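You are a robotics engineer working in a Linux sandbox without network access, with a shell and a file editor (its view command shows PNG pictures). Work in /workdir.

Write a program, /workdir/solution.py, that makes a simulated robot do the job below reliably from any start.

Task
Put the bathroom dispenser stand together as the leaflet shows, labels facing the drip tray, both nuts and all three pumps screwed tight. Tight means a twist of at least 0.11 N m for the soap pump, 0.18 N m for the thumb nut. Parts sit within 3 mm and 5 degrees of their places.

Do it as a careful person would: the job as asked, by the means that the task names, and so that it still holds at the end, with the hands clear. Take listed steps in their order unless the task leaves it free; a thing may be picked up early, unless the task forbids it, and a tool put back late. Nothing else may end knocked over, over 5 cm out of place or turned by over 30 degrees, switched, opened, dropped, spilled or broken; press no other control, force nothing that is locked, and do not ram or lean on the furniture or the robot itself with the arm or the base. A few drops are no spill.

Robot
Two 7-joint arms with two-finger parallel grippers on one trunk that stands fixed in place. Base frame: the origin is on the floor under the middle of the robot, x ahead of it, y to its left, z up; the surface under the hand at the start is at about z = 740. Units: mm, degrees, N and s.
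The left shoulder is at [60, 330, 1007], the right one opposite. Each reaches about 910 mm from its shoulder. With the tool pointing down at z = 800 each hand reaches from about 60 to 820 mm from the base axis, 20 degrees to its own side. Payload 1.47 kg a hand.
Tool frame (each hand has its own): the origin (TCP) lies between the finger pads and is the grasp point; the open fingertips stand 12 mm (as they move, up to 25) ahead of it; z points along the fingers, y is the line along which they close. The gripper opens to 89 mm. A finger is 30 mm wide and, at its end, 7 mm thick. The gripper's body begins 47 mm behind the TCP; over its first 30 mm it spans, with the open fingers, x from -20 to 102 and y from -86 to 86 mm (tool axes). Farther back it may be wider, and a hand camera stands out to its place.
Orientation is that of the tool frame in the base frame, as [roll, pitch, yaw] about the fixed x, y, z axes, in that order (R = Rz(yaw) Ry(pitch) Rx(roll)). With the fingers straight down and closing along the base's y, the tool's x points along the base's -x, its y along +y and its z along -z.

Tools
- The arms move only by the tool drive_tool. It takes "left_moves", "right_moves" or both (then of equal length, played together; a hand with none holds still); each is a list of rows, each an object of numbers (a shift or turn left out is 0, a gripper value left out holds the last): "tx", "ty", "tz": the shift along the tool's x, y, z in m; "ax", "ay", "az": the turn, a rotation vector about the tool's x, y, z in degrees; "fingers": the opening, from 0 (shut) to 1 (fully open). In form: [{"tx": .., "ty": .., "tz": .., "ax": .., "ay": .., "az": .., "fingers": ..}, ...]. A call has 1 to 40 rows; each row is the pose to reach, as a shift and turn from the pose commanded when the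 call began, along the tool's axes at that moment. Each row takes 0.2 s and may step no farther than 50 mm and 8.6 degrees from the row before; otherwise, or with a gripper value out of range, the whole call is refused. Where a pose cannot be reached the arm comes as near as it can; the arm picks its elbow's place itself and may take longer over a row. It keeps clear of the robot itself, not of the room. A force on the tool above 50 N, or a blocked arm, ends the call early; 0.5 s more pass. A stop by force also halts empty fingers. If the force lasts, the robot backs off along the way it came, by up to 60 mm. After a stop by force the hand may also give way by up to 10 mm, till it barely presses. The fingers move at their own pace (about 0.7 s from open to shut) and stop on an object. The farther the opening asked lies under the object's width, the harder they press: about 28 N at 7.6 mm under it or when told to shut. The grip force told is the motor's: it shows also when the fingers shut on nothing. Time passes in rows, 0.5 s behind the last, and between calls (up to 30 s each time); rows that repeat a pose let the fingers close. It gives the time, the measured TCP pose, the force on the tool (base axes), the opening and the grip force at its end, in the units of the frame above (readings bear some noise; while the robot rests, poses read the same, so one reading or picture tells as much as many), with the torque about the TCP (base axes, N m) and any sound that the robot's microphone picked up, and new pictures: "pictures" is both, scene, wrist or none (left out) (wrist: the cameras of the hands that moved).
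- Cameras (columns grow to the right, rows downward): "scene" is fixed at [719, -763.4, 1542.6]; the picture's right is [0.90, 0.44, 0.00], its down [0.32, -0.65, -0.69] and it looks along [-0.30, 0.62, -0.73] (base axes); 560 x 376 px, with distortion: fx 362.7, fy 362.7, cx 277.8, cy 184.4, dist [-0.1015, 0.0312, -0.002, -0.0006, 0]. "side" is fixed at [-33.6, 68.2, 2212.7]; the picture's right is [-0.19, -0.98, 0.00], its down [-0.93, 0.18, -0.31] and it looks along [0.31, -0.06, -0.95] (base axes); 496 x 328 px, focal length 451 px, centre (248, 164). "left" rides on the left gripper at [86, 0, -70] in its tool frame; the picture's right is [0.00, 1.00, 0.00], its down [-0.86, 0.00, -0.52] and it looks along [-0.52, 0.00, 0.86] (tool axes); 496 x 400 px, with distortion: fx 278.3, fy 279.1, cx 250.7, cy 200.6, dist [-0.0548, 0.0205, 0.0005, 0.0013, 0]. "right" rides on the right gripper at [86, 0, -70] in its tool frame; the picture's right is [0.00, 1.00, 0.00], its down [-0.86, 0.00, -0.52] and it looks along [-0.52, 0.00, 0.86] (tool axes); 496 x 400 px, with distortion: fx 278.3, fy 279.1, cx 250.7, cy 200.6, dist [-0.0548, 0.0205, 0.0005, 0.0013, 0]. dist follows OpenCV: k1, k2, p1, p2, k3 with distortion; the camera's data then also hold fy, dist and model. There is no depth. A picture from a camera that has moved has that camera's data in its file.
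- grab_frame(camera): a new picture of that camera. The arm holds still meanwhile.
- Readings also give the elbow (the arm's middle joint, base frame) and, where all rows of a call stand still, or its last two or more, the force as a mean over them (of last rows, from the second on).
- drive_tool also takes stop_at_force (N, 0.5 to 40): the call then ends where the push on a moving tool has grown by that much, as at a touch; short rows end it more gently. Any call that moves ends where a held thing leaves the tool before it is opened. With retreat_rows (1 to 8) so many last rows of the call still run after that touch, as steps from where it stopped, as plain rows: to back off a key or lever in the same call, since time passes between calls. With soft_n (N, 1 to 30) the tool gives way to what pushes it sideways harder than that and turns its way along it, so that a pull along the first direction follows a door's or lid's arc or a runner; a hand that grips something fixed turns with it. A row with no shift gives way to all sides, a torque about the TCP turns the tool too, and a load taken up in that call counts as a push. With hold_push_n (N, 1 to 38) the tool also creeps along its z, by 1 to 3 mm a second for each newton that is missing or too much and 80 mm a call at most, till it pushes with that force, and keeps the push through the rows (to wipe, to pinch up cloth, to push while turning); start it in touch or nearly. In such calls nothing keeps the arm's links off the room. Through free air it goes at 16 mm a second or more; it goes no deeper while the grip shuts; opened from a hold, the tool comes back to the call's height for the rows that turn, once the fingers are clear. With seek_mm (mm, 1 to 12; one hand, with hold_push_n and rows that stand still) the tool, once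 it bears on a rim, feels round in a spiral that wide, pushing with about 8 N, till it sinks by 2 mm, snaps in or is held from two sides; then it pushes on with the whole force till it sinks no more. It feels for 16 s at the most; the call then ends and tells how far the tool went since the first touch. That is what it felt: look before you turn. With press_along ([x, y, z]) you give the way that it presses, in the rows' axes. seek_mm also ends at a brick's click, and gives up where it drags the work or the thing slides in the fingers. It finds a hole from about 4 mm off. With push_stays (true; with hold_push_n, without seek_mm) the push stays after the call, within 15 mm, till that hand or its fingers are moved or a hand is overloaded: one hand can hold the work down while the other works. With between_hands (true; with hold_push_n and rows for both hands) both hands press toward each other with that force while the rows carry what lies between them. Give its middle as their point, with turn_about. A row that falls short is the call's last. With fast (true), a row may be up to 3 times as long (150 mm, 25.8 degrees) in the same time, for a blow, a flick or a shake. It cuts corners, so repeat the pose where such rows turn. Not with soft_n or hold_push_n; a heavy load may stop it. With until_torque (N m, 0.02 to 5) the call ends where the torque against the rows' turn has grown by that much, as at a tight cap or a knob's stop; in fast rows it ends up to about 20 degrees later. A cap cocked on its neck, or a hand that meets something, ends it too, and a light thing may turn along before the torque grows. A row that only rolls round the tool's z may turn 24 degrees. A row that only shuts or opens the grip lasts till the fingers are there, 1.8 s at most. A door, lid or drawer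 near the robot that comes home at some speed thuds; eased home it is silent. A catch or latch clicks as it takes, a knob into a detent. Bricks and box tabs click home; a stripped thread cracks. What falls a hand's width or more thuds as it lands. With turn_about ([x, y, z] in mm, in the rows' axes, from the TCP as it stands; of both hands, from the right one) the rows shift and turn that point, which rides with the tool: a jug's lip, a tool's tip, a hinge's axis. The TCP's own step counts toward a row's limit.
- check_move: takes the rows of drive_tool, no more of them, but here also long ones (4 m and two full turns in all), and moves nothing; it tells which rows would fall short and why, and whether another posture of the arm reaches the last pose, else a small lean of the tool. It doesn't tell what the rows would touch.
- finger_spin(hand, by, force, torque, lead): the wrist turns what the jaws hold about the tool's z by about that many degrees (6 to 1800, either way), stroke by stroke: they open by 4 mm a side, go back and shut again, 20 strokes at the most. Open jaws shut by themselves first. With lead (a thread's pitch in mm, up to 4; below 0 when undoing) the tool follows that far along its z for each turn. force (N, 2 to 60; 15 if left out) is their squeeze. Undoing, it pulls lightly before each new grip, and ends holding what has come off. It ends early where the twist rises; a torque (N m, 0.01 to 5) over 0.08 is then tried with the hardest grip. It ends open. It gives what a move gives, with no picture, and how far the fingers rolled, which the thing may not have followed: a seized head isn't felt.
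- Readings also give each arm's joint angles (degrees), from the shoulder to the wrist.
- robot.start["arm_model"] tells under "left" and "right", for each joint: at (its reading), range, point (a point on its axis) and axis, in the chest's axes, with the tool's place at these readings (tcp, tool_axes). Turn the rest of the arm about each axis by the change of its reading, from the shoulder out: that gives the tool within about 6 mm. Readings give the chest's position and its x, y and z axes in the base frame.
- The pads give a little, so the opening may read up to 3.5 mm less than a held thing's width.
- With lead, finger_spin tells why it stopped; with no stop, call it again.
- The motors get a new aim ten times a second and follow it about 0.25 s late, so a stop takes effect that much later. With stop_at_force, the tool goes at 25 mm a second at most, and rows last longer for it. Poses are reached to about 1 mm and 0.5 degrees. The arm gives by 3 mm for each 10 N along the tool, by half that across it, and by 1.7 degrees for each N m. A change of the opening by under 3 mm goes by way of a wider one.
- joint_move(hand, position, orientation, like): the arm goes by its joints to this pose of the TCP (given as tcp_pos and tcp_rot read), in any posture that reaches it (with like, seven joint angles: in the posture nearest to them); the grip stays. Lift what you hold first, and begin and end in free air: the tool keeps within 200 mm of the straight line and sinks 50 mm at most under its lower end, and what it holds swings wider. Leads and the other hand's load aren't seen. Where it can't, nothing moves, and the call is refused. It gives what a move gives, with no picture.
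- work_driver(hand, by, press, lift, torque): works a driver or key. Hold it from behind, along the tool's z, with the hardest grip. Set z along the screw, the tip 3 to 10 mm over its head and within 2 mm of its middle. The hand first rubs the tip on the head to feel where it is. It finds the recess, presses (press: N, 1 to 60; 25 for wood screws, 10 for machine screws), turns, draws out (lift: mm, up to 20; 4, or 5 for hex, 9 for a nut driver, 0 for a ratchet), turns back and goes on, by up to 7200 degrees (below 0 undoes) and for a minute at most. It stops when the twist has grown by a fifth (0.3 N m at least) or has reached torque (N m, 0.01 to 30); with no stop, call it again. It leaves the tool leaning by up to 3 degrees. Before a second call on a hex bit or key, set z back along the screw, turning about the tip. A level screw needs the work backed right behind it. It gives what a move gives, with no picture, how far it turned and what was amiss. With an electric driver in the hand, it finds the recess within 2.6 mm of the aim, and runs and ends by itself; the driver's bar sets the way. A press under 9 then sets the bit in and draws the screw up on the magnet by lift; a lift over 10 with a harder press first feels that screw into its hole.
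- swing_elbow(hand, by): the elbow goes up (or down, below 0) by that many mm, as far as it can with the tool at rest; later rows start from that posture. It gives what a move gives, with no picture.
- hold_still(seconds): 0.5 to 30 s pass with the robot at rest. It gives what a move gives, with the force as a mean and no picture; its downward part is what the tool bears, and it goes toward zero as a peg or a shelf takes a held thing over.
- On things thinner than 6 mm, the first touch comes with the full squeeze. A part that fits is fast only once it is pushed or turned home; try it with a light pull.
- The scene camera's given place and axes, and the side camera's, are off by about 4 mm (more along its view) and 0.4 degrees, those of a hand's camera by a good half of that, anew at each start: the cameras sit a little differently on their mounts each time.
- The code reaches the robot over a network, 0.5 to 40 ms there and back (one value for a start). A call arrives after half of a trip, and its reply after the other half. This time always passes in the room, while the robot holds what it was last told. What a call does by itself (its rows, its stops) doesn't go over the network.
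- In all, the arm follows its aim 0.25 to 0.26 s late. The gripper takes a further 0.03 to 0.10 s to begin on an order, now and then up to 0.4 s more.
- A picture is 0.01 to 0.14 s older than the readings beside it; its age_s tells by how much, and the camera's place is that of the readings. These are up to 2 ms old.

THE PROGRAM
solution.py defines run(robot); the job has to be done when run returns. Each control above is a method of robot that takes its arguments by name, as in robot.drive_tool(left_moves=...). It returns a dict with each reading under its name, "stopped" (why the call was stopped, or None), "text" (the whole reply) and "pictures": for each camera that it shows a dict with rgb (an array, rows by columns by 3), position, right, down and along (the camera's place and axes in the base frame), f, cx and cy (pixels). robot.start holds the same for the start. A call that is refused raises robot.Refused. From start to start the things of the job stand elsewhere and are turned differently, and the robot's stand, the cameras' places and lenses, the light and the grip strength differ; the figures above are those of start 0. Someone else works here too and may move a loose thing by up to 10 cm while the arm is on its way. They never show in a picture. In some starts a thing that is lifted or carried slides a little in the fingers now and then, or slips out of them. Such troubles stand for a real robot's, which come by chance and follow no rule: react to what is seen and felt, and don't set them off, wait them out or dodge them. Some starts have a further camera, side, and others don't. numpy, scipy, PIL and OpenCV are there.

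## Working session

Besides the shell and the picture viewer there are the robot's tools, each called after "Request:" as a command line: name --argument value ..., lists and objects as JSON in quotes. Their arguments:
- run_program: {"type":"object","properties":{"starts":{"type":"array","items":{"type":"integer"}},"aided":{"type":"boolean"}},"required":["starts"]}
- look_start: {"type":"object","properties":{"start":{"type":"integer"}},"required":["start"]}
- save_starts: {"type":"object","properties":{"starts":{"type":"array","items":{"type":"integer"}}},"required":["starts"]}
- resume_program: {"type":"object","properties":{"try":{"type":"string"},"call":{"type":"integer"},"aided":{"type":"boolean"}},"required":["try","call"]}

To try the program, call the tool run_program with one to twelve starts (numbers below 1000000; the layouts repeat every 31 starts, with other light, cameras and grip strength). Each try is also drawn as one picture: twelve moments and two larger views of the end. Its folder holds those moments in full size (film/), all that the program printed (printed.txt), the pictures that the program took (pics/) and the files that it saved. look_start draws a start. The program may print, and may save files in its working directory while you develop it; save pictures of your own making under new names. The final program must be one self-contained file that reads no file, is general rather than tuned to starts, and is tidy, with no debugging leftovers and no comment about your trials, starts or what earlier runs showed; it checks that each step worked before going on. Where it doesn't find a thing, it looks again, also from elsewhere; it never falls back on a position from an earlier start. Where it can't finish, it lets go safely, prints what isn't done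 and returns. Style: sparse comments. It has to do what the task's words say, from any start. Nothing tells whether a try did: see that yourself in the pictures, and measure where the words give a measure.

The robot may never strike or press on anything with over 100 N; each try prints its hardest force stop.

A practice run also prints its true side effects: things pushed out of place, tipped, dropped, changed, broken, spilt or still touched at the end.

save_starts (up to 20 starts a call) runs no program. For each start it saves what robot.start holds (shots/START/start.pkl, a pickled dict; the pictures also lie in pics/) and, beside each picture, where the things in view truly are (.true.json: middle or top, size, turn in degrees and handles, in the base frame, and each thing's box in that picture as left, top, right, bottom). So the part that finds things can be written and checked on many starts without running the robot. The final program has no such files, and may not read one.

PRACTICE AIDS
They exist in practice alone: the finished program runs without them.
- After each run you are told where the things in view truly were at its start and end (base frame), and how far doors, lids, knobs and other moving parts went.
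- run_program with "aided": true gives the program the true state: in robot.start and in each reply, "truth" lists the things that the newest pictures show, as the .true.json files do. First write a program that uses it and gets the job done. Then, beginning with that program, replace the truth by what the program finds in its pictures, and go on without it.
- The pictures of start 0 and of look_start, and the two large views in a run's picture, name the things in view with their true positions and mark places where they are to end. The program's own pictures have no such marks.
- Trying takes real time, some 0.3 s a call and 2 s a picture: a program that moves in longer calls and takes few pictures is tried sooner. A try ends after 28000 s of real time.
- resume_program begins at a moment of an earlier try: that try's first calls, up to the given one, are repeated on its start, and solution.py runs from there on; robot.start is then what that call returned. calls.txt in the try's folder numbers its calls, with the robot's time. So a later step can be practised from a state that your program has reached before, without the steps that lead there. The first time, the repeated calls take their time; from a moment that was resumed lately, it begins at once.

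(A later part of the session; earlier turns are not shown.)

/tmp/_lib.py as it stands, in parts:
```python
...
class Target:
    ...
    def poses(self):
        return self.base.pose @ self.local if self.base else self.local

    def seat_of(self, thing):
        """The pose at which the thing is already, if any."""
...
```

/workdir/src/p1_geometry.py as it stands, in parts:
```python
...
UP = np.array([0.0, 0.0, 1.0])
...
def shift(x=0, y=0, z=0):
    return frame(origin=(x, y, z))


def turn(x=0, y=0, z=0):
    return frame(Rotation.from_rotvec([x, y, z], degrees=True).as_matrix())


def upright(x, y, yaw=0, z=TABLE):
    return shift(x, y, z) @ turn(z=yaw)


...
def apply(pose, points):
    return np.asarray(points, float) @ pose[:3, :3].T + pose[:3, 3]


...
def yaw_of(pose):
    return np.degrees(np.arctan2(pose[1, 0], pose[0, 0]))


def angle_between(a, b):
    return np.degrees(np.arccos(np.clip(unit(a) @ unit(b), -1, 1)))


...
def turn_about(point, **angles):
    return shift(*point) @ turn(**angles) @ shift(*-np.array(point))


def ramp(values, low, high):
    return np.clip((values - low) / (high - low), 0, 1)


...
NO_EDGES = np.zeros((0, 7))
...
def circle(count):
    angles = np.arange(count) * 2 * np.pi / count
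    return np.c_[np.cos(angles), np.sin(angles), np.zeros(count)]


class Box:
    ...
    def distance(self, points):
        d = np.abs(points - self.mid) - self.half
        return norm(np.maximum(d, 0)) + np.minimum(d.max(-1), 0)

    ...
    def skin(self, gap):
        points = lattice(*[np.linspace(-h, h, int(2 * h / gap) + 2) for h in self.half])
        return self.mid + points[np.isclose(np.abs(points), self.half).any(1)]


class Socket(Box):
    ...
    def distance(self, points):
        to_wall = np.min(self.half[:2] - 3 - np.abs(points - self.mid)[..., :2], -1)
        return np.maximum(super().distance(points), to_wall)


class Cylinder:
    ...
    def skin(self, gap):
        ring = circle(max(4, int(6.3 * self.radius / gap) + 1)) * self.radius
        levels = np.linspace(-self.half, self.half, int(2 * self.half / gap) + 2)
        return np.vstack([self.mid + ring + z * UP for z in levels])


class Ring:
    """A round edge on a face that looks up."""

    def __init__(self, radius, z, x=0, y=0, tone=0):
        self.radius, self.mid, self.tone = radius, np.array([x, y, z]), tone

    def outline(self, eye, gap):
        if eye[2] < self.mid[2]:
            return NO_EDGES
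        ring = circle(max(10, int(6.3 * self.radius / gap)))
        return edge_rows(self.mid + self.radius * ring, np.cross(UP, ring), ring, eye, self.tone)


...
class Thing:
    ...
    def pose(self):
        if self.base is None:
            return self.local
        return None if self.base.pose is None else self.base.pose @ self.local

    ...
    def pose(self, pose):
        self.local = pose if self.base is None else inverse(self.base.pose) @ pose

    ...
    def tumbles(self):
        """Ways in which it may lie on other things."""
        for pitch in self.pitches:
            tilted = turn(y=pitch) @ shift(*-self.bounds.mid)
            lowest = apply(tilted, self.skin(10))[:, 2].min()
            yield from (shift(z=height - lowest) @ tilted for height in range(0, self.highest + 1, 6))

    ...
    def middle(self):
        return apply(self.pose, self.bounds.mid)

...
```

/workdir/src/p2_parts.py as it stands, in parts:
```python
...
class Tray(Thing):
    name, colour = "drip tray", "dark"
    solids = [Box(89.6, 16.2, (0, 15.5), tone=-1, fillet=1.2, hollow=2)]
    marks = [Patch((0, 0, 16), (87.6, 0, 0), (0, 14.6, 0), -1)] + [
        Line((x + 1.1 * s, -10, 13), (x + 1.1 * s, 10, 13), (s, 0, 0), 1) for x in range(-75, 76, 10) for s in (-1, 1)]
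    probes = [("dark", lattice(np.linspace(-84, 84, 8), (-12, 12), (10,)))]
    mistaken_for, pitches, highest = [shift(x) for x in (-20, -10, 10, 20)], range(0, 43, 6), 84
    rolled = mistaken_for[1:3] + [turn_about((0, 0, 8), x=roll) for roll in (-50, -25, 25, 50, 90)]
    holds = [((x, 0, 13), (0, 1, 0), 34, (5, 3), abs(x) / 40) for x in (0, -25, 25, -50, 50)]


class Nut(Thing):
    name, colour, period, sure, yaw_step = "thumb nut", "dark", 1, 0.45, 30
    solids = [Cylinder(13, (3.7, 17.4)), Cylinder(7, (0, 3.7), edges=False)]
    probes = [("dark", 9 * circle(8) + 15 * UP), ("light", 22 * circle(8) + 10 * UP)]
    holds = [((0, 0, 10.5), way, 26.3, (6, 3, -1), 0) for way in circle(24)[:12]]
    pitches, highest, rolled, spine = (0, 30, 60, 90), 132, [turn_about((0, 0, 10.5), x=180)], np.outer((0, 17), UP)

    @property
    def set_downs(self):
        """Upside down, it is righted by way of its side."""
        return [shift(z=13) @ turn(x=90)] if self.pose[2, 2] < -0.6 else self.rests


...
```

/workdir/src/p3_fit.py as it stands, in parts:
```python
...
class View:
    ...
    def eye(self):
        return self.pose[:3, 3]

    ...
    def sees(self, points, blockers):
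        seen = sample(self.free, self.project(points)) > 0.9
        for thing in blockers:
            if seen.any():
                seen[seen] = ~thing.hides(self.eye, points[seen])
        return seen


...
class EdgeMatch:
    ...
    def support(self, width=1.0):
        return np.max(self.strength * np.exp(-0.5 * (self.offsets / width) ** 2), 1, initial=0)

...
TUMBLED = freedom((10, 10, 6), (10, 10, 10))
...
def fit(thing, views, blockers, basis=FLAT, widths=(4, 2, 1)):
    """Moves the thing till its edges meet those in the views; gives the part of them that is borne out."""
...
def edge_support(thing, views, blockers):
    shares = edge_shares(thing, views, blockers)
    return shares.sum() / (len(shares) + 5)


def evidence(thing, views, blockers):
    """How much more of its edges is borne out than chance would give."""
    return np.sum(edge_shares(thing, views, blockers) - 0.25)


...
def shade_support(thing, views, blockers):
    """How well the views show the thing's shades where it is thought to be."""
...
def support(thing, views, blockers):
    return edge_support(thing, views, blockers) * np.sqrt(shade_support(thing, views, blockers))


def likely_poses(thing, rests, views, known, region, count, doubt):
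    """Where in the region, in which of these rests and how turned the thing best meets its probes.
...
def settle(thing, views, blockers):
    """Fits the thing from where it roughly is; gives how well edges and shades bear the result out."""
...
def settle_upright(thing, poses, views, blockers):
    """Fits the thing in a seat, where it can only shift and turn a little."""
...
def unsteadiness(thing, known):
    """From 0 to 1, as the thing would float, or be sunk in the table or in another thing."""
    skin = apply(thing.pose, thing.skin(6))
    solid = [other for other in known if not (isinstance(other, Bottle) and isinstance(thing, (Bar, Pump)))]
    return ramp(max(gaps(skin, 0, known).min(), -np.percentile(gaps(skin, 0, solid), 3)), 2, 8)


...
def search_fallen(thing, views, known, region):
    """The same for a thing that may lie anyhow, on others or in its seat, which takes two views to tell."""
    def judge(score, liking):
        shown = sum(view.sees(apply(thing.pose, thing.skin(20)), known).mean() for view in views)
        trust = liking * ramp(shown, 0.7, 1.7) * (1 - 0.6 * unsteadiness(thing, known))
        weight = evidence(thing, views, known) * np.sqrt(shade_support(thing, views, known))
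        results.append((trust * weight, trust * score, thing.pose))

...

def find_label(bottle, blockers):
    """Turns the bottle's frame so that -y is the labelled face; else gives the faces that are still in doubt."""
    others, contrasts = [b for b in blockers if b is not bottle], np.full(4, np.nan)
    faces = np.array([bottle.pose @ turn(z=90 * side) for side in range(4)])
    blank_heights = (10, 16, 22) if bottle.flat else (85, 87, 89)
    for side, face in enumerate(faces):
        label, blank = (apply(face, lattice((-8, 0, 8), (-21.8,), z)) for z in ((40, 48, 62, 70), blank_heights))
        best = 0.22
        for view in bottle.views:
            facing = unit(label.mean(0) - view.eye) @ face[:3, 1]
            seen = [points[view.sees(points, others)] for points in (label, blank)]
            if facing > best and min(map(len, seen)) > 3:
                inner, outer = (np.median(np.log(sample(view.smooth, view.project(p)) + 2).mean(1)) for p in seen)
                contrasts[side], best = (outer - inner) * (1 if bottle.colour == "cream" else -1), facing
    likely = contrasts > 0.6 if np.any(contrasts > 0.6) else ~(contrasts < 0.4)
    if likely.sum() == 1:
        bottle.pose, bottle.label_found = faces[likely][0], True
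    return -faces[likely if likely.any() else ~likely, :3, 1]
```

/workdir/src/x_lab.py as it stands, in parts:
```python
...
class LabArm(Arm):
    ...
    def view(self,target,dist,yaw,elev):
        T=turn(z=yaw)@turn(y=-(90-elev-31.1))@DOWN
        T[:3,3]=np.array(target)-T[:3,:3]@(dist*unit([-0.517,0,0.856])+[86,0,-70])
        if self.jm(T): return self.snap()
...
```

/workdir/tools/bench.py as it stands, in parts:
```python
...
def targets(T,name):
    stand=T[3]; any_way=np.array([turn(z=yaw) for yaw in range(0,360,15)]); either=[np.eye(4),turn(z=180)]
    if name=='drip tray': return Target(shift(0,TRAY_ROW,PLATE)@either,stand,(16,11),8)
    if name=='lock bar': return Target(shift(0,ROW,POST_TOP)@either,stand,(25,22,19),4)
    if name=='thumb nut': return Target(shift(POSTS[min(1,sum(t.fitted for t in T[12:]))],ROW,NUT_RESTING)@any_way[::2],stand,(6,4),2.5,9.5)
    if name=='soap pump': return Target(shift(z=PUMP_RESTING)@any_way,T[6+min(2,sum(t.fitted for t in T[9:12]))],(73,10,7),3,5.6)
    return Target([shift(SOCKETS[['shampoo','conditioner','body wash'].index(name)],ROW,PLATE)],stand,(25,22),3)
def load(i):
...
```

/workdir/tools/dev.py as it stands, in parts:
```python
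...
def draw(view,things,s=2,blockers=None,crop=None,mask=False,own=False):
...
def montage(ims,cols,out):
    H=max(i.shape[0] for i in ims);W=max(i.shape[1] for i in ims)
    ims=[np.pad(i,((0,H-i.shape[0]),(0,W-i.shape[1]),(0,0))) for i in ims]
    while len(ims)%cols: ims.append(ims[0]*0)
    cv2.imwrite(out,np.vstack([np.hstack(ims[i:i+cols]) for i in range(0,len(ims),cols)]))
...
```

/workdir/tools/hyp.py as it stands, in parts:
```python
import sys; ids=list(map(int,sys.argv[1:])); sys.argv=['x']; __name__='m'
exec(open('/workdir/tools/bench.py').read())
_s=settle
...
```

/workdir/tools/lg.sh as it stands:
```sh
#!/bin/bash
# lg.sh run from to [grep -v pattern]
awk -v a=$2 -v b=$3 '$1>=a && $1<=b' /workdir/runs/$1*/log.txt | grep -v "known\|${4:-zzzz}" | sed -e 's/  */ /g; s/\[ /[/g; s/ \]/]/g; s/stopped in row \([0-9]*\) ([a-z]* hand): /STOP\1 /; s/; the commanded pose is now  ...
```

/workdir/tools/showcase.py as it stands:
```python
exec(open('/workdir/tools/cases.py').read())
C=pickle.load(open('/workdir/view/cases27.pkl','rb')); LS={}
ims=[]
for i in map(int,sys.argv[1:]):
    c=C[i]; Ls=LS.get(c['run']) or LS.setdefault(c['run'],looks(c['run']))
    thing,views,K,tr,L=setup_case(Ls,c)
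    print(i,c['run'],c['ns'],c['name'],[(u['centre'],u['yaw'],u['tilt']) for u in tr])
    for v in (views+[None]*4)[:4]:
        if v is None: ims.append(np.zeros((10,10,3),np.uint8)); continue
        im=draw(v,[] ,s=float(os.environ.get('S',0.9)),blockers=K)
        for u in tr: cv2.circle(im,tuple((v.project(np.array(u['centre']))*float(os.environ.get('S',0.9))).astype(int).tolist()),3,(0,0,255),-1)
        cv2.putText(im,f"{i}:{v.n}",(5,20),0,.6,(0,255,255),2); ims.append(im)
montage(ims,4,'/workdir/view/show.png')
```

View /workdir/view/show.png

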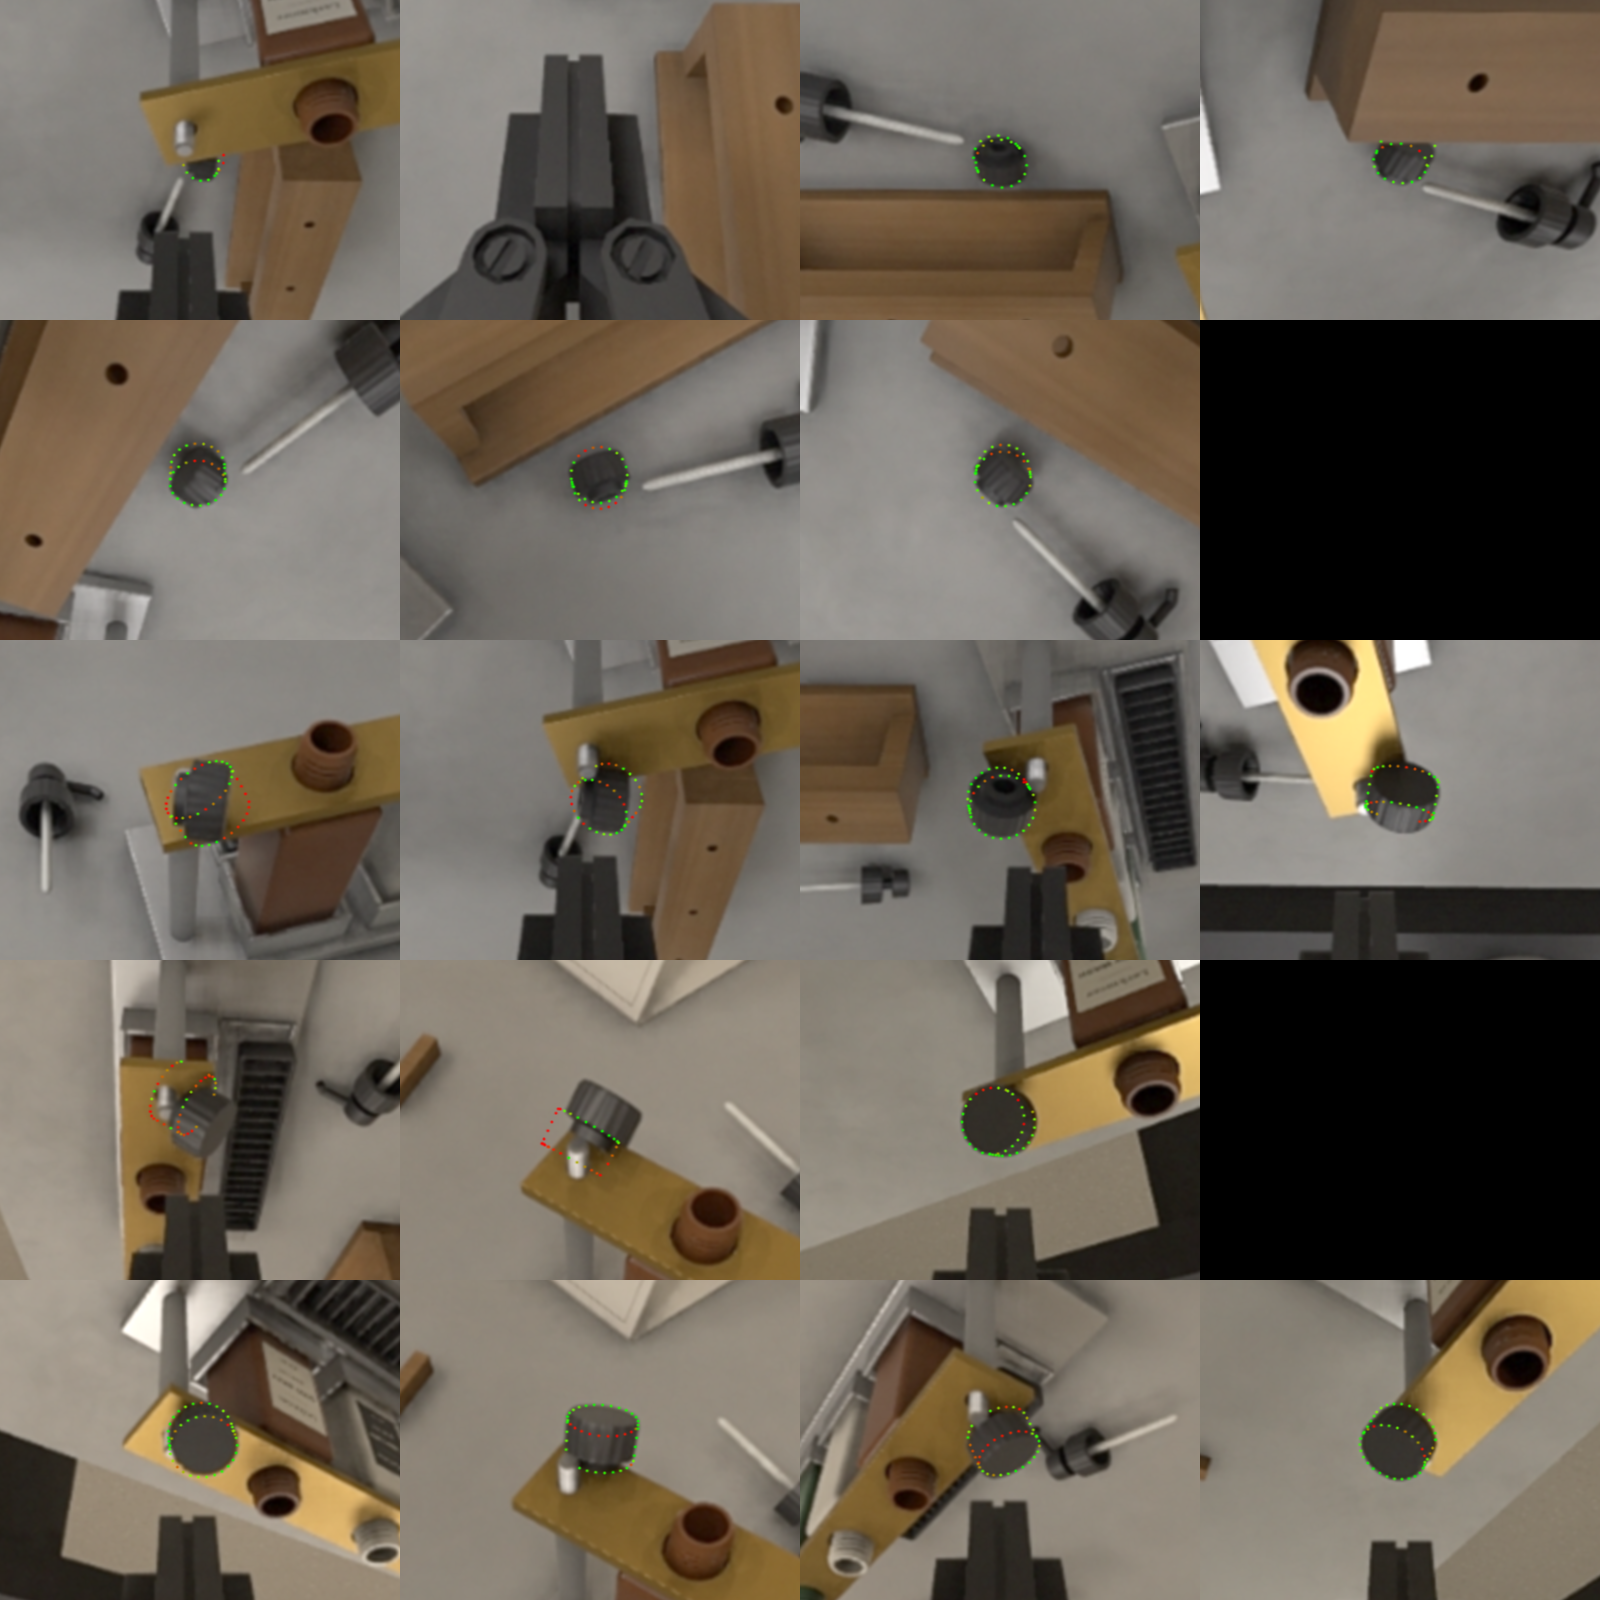

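```bash
cd /workdir; cat > /tmp/t4.py <<'EOF'
import sys; sys.argv=['x']; __name__='m'
exec(open('/workdir/tools/bench.py').read())
for i in (0,1):
    c,thing,views,K,tr,T,region=load(i); thing.target=targets(T,c['name'])
    print(c['ns'],T[3].pose[:3,3],yaw_of(T[3].pose),[ (u['centre'],u['yaw']) for n in c['ns'] for u in LS[c['run']][n]['truth'] if 'stand' in u['name']][:1], thing.target.poses[0][:3,3],[(t.name,t.middle.round()) for t in K if t.distance(np.array([tr[0]['centre']]))[0]<40])
    print(settle_upright(thing,thing.target.poses[:1],views,K),thing.middle,evidence(thing,views,K),shade_support(thing,views,K),unsteadiness(thing,K),[view.sees(apply(thing.pose, thing.skin(20)), K).mean() for view in views],[edge_support(thing,[v],K) for v in views])
    thing.pose=shift(z=4)@thing.target.poses[0]
    print(settle(thing,views,K),thing.middle,evidence(thing,views,K),shade_support(thing,views,K),unsteadiness(thing,K),[edge_support(thing,[v],K) for v in views])
EOF
python3 /tmp/t4.py; W=170 tools/lg.sh 027_start65 44 75 "> . d\|look " | head -30
```

```text
[49, 51, 53] [613.83  58.61 740.  ] -87.21517419355847 [([614.0, 58.0, 803.0], -87.0)] [582.87  57.11 752.  ] [('stand', array([614.,  59., 803.]))]
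0.6528989990839277 [582.77  57.2  760.85] 355.7626073310545 0.9776626 0.0 [np.float64(0.5), np.float64(0.5), np.float64(0.5)] [np.float64(0.7050194523926252), np.float64(0.6435362091467838), np.float64(0.6024274768728043)]
0.6997577231145823 [581.07  57.16 760.66] 414.73401932228774 0.97852707 0.0 [np.float64(0.7756877358981988), np.float64(0.7527397079004555), np.float64(0.5512323194455423)]
[55, 57, 59] [613.83  58.61 740.  ] -87.21517419355847 [([614.0, 58.0, 803.0], -87.0)] [582.87  57.11 752.  ] [('stand', array([614.,  59., 803.]))]
0.7392944125267245 [581.27  57.89 759.87] 149.9291880229961 0.9570238 0.0 [np.float64(0.0), np.float64(0.3), np.float64(0.3)] [np.float64(0.0), np.float64(0.771271979272509), np.float64(0.7054037466202895)]
0.7857708809887559 [580.42  57.81 760.22] 164.55717797739538 0.95615804 0.0 [np.float64(0.0), np.float64(0.8210204348602671), np.float64(0.7493231288084475)]
 44 110.3 DROP drip tray [582.3 59.2 802.1] 0/2
 45 111.5 !! lower the drip tray slipped out
 45 111.5 !! put the drip tray slipped out
 45 111.5 !! bring the drip tray slipped out
 45 111.5 !! install the drip tray slipped out
 47 113.8 hunt drip tray None
 47 113.8 inspect drip tray None 200
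 53 120.7 search 0.45 
 53 120.7 = spot True drip tray [382.1 108.4 881] yaw148.0 tilt60.6 | true [583.0, 57.0, 760.0] -87.0 0 err[-200.9 51.4 121] cpu7
 59 135.7 search 0.08 
 59 135.7 = spot False drip tray None cpu9
 59 135.7 = inspect False drip tray None cpu18
 71 161.1 > l swing0 {'by': 300} @[401.7 130.3 1060.1] q[25 -36 11 144 -15 48 44] F[-0.2 0 0.5] T[-0.03, 0.01, 0.01] w0.0 left hand out of reach, approached as far as the
```

```bash
cd /workdir; python3 - <<'EOF'
p='src/p3_fit.py'; s=open(p).read()
a=s.index('    def judge'); b=s.index('def find_label')
s=s[:a]+'''    def judged(liking=1.0):
        shown = sum(view.sees(apply(thing.pose, thing.probes[0][1]), known).mean() for view in views)
        trust = liking * ramp(shown, 0.7, 1.6) * (1 - 0.6 * unsteadiness(thing, known))
        trust *= np.sqrt(shade_support(thing, views, known))
        return trust * evidence(thing, views, known), trust * edge_support(thing, views, known), thing.pose

    rough, results = [], [(0, 0, None)]
    poses = likely_poses(thing, thing.rests, views, known, region, 3, 1)
    poses += likely_poses(thing, thing.tumbles(), views, known, region, 6, 1.5)
    if thing.target is not None:
        seat = thing.target.poses[0]
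        for depth in {0, thing.target.sink / 2, thing.target.sink}:
            settle_upright(thing, [shift(z=-depth) @ seat], views, known)
            results.append(judged(1.3))
        poses += [shift(z=4) @ seat] + [shift(z=10) @ seat @ turn(z=yaw) @ turn(x=20) for yaw in range(0, 360, 90)]
    for thing.pose in poses:
        if thing.flat:
            settle(thing, views, known)
            results.append(judged(1.15))
        fit(thing, views, known, TUMBLED, (6, 3, 1.5))
        rough.append(judged())
    for *_, thing.pose in sorted(rough, key=lambda result: -result[0])[:3]:
        settle(thing, views, known)
        results.append(judged())
    _, score, thing.pose = max(results, key=lambda result: result[0])
    return score


'''+s[b:]
open(p,'w').write(s)
p='src/p2_parts.py'; s=open(p).read()
s=s.replace("for roll in (-50, -25, 25, 50, 90)]","for roll in (-90, -50, -25, 25, 50, 90, 180)]")
s=s.replace('''    solids = [Cylinder(13, (3.7, 17.4)), Cylinder(7, (0, 3.7), edges=False)]''','''    solids = [Cylinder(13, (3.7, 17.4)), Cylinder(7, (0, 3.7), tone=-1)]''')
s=s.replace('''    pitches, highest, rolled, spine = (0, 30, 60, 90), 132, [turn_about((0, 0, 10.5), x=180)], np.outer((0, 17), UP)
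''','''    pitches, highest, spine = (0, 45, 90), 132, np.outer((0, 17), UP)
    rolled = [turn_about((0, 0, 10), x=tilt * x, y=tilt * y)
              for tilt, count in ((45, 6), (90, 8), (135, 6), (180, 1)) for x, y, _ in circle(count)]
''')
open(p,'w').write(s)
EOF
export OMP_NUM_THREADS=1 OPENBLAS_NUM_THREADS=1; python3 tools/bench.py 0 1 43 44 48 49 50 4 27 28 69 73 74 75 76 80 16 20 81 88 94 25 57 59 | sed 's/  */ /g'
```

```text
 0 65 v3 tray s0.85* [583 57 761] t0 y-87 SEAT | [583 57 760] t0 y-87 e1 19s
 1 65 v3 tray s0.65* [581 58 760] t0 y-87 SEAT | [583 57 760] t0 y-87 e2 16s
 43 68 v4 tray s0.60* [ 595 -114 765] t1 y87 | [ 594 -113 765] t0 y-93 e1 23s
 44 68 v3 tray s0.67* [ 595 -113 765] t0 y88 | [ 594 -113 765] t0 y-93 e1 18s
 48 68 v3 tray s0.74* [ 584 -111 764] t0 y83 | [ 585 -111 765] t9 y-97 e2 20s
 49 68 v3 tray s0.66* [ 585 -111 765] t8 y83 | [ 585 -111 765] t9 y-97 e0 17s
 50 75 v3 tray s0.94* [502 51 760] t0 y-149 SEAT | [502 51 760] t0 y-149 e1 17s
 4 65 v4 nut s0.82* [498 -23 749] t0 y-0 | [498 -24 749] t0 y34 e1 14s
 27 68 v4 nut s0.58* [553 23 866] t30 y-5 | [553 23 866] t28 y85 e0 16s
 28 68 v3 nut s0.55* [553 26 867] t55 y-25 | [553 26 867] t54 y75 e0 12s
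 69 62 v3 nut s0.74* [ 698 -104 871] t0 y-164 SEAT | [ 698 -104 871] t0 y154 e1 13s
 73 62 v3 nut s0.82* [ 698 -104 871] t0 y-164 SEAT | [ 698 -104 871] t0 y154 e0 14s
 74 62 v4 nut s0.50* [ 468 -299 754] t90 y-104 | [ 468 -299 754] t90 y80 e1 18s
 75 62 v3 nut s0.64* [ 470 -299 749] t0 y0 | [ 468 -299 754] t90 y80 e6 BAD 15s
 76 62 v4 nut s0.63* [ 461 -186 868] t91 y-111 | [ 461 -186 868] t89 y82 e1 19s
 80 62 v4 nut s0.61* [ 461 -186 868] t92 y-96 | [ 461 -186 868] t89 y82 e1 19s
 16 65 v3 pump s0.22 [661 39 796] t83 y177 | [643 10 855] t17 y65 e68 MISS 14s
 20 65 v4 pump s0.25 [645 38 827] t19 y172 | [643 10 855] t17 y65 e40 MISS 17s
 81 62 v3 pump s0.38 [545 -29 767] t100 y-120 | [525 -29 762] t97 y-149 e21 MISS 14s
 88 62 v4 pump s0.44* [ 584 -133 851] t0 y126 | [ 585 -132 851] t0 y125 e2 17s
 94 62 v3 pump s0.53* [ 587 -139 851] t0 y114 SEAT | [ 588 -137 851] t0 y114 e2 13s
 25 68 v4 shamp s0.56* [521 188 761] t90 y-80 | [521 187 762] t90 y100 e1 8s
 57 75 v4 bar s0.79* [516 144 750] t6 y5 | [516 144 750] t6 y-175 e0 17s
 59 75 v4 bar s0.75* [529 6 866] t6 y31 | [529 6 866] t6 y-149 e0 18s
```

```bash
cd /workdir; cat > /tmp/t4.py <<'EOF'
import sys; sys.argv=['x']; __name__='m'
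exec(open('/workdir/tools/bench.py').read())
ims=[]
for i in (75,4,76):
    c,thing,views,K,tr,T,region=load(i); thing.target=targets(T,c['name'])
    ctr=np.array(tr[0]['centre']); R=[]
    thing.pose=upright(*ctr[:2]); settle(thing,views,K); print('flat',evidence(thing,views,K),edge_support(thing,views,K),shade_support(thing,views,K))
    for m in [np.eye(4)]+thing.rolled:
        thing.pose=shift(*ctr-[0,0,9])@m; s=fit(thing,views,K,TUMBLED,(6,3,1.5,1)); R.append((evidence(thing,views,K),s,angle_between(thing.pose[:3,2],UP),shade_support(thing,views,K),thing.pose))
    R.sort(key=lambda r:-r[0]); print([np.round(r[:4],2).tolist() for r in R[:4]]); thing.pose=R[0][4]
    ims+=([draw(v,[thing],s=6,blockers=K,crop=(ctr,200,160)) for v in views]+[np.zeros((9,9,3),np.uint8)]*4)[:4]
montage(ims,4,'/workdir/view/show.png')
EOF
python3 /tmp/t4.py
```

```text
flat 37.81971645290872 0.5765153254723993 0.9322498
[[44.35, 0.57, 88.29, 0.76], [40.29, 0.59, 6.53, 0.92], [36.86, 0.56, 24.01, 0.91], [35.98, 0.48, 122.67, 0.8]]
flat 76.48093073152555 0.7617750389899697 0.8735213
[[76.68, 0.77, 2.86, 0.87], [72.72, 0.74, 6.59, 0.87], [72.66, 0.74, 8.12, 0.87], [72.51, 0.73, 4.67, 0.88]]
flat 4.491450584228169 0.28341701633224914 0.101041876
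[[82.82, 0.65, 92.21, 0.87], [81.66, 0.61, 88.55, 0.89], [75.83, 0.6, 92.53, 0.84], [55.29, 0.5, 87.89, 0.84]]
```

View /workdir/view/show.png

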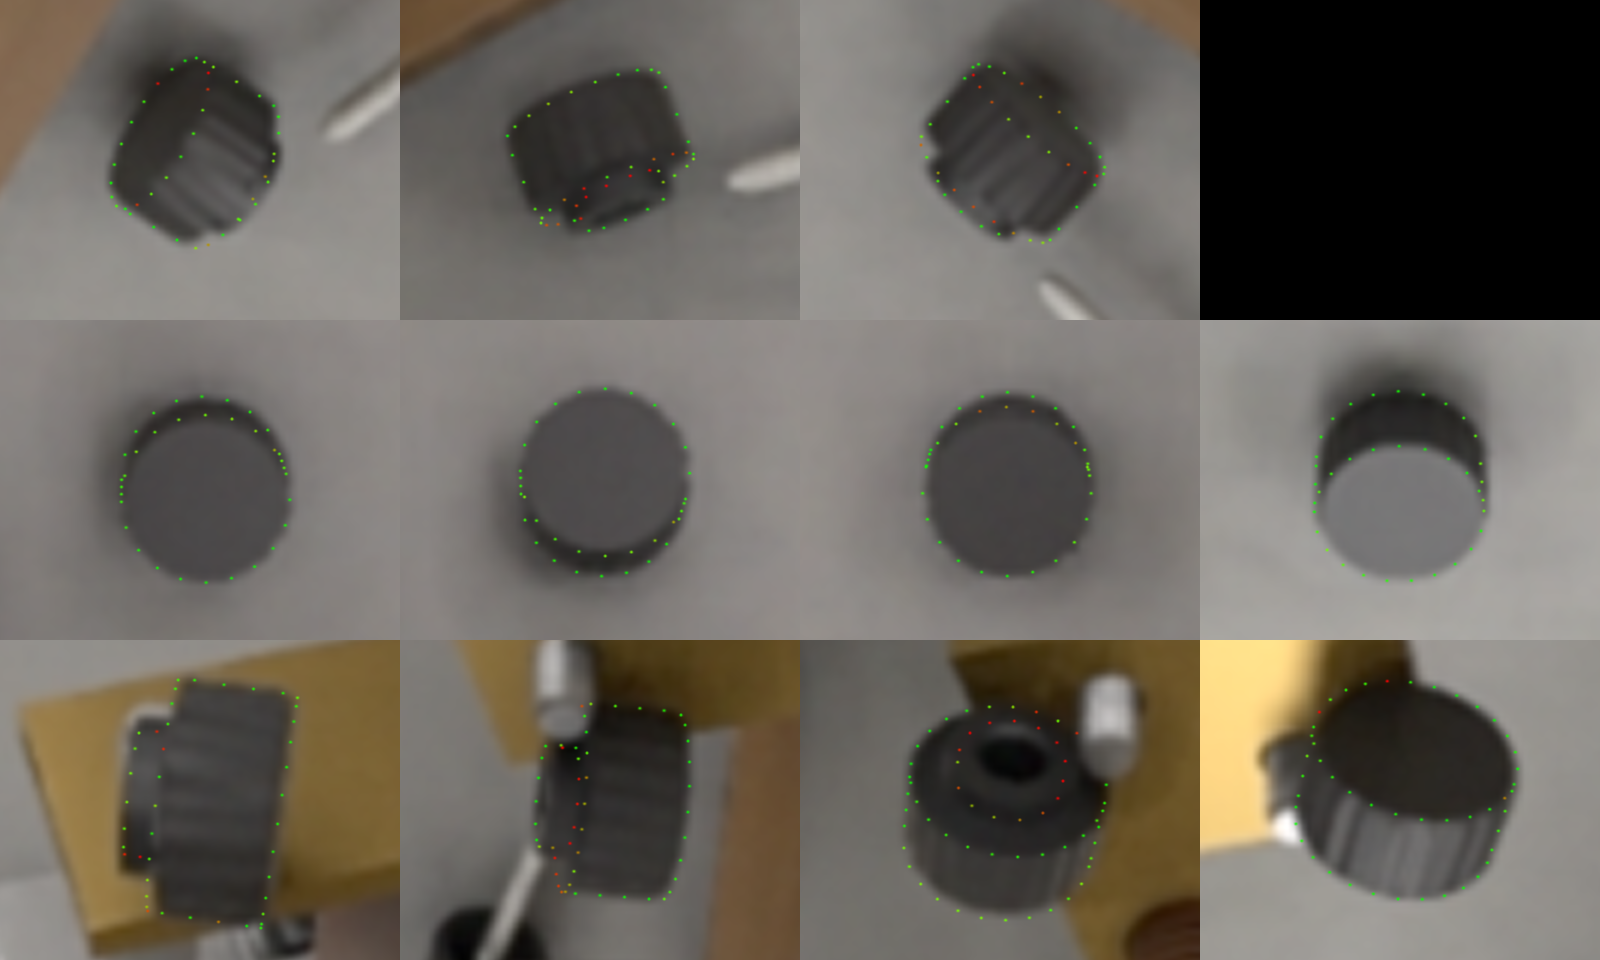

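```bash
cd /workdir; python3 - <<'EOF'
p='src/p2_parts.py'; s=open(p).read()
s=s.replace('''    solids = [Cylinder(13, (3.7, 17.4)), Cylinder(7, (0, 3.7), tone=-1)]''','''    solids, marks = [Cylinder(13, (4.7, 17.4)), Cylinder(7.8, (0, 4.7), tone=-1)], [Ring(3.6, 0, tone=-1)]''')
open(p,'w').write(s)
p='src/p1_geometry.py'; s=open(p).read()
s=s.replace('''        if eye[2] < self.mid[2]:
            return NO_EDGES
        ring =''','''        ring =''').replace('"""A round edge on a face that looks up."""','"""A round edge on a level face."""')
open(p,'w').write(s)
p='src/p3_fit.py'; s=open(p).read()
s=s.replace('''        trust *= np.sqrt(shade_support(thing, views, known))
        return trust * evidence(thing, views, known), trust * edge_support(thing, views, known), thing.pose
''','''        rank = evidence(thing, views, known) * shade_support(thing, views, known) ** 0.3
        return trust * rank, trust * support(thing, views, known), thing.pose
''').replace("judged(1.15)","judged(1.07)").replace("judged(1.3)","judged(1.3 if thing.target.seat_of(thing) is not None else 1)")
open(p,'w').write(s)
EOF
export OMP_NUM_THREADS=1 OPENBLAS_NUM_THREADS=1; python3 tools/bench.py 75 4 74 27 48 21 | sed 's/  */ /g'; python3 tools/showcase.py 16 20 81
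```

```text
 75 62 v3 nut s0.56* [ 468 -299 754] t91 y-105 | [ 468 -299 754] t90 y80 e1 15s
 4 65 v4 nut s0.75* [498 -23 749] t0 y-0 | [498 -24 749] t0 y34 e1 19s
 74 62 v4 nut s0.52* [ 468 -299 754] t90 y82 | [ 468 -299 754] t90 y80 e0 20s
 27 68 v4 nut s0.60* [553 23 866] t27 y-3 | [553 23 866] t28 y85 e0 20s
 48 68 v3 tray s0.66* [ 585 -112 765] t7 y83 | [ 585 -111 765] t9 y-97 e1 25s
 21 68 v4 tray s0.70* [ 430 -134 748] t0 y86 | [ 430 -134 748] t0 y-94 e0 31s
16 027_start65 [1052, 1054, 1056] soap pump [([487.0, -92.0, 761.0], -15.0, 90), ([643.0, 10.0, 855.0], 65.0, 17)]
20 027_start65 [1102, 1104, 1106, 1108] soap pump [([487.0, -92.0, 761.0], -15.0, 90), ([643.0, 10.0, 855.0], 65.0, 17)]
81 027_start62 [884, 886, 888] soap pump [([525.0, -29.0, 762.0], -149.0, 97)]
```

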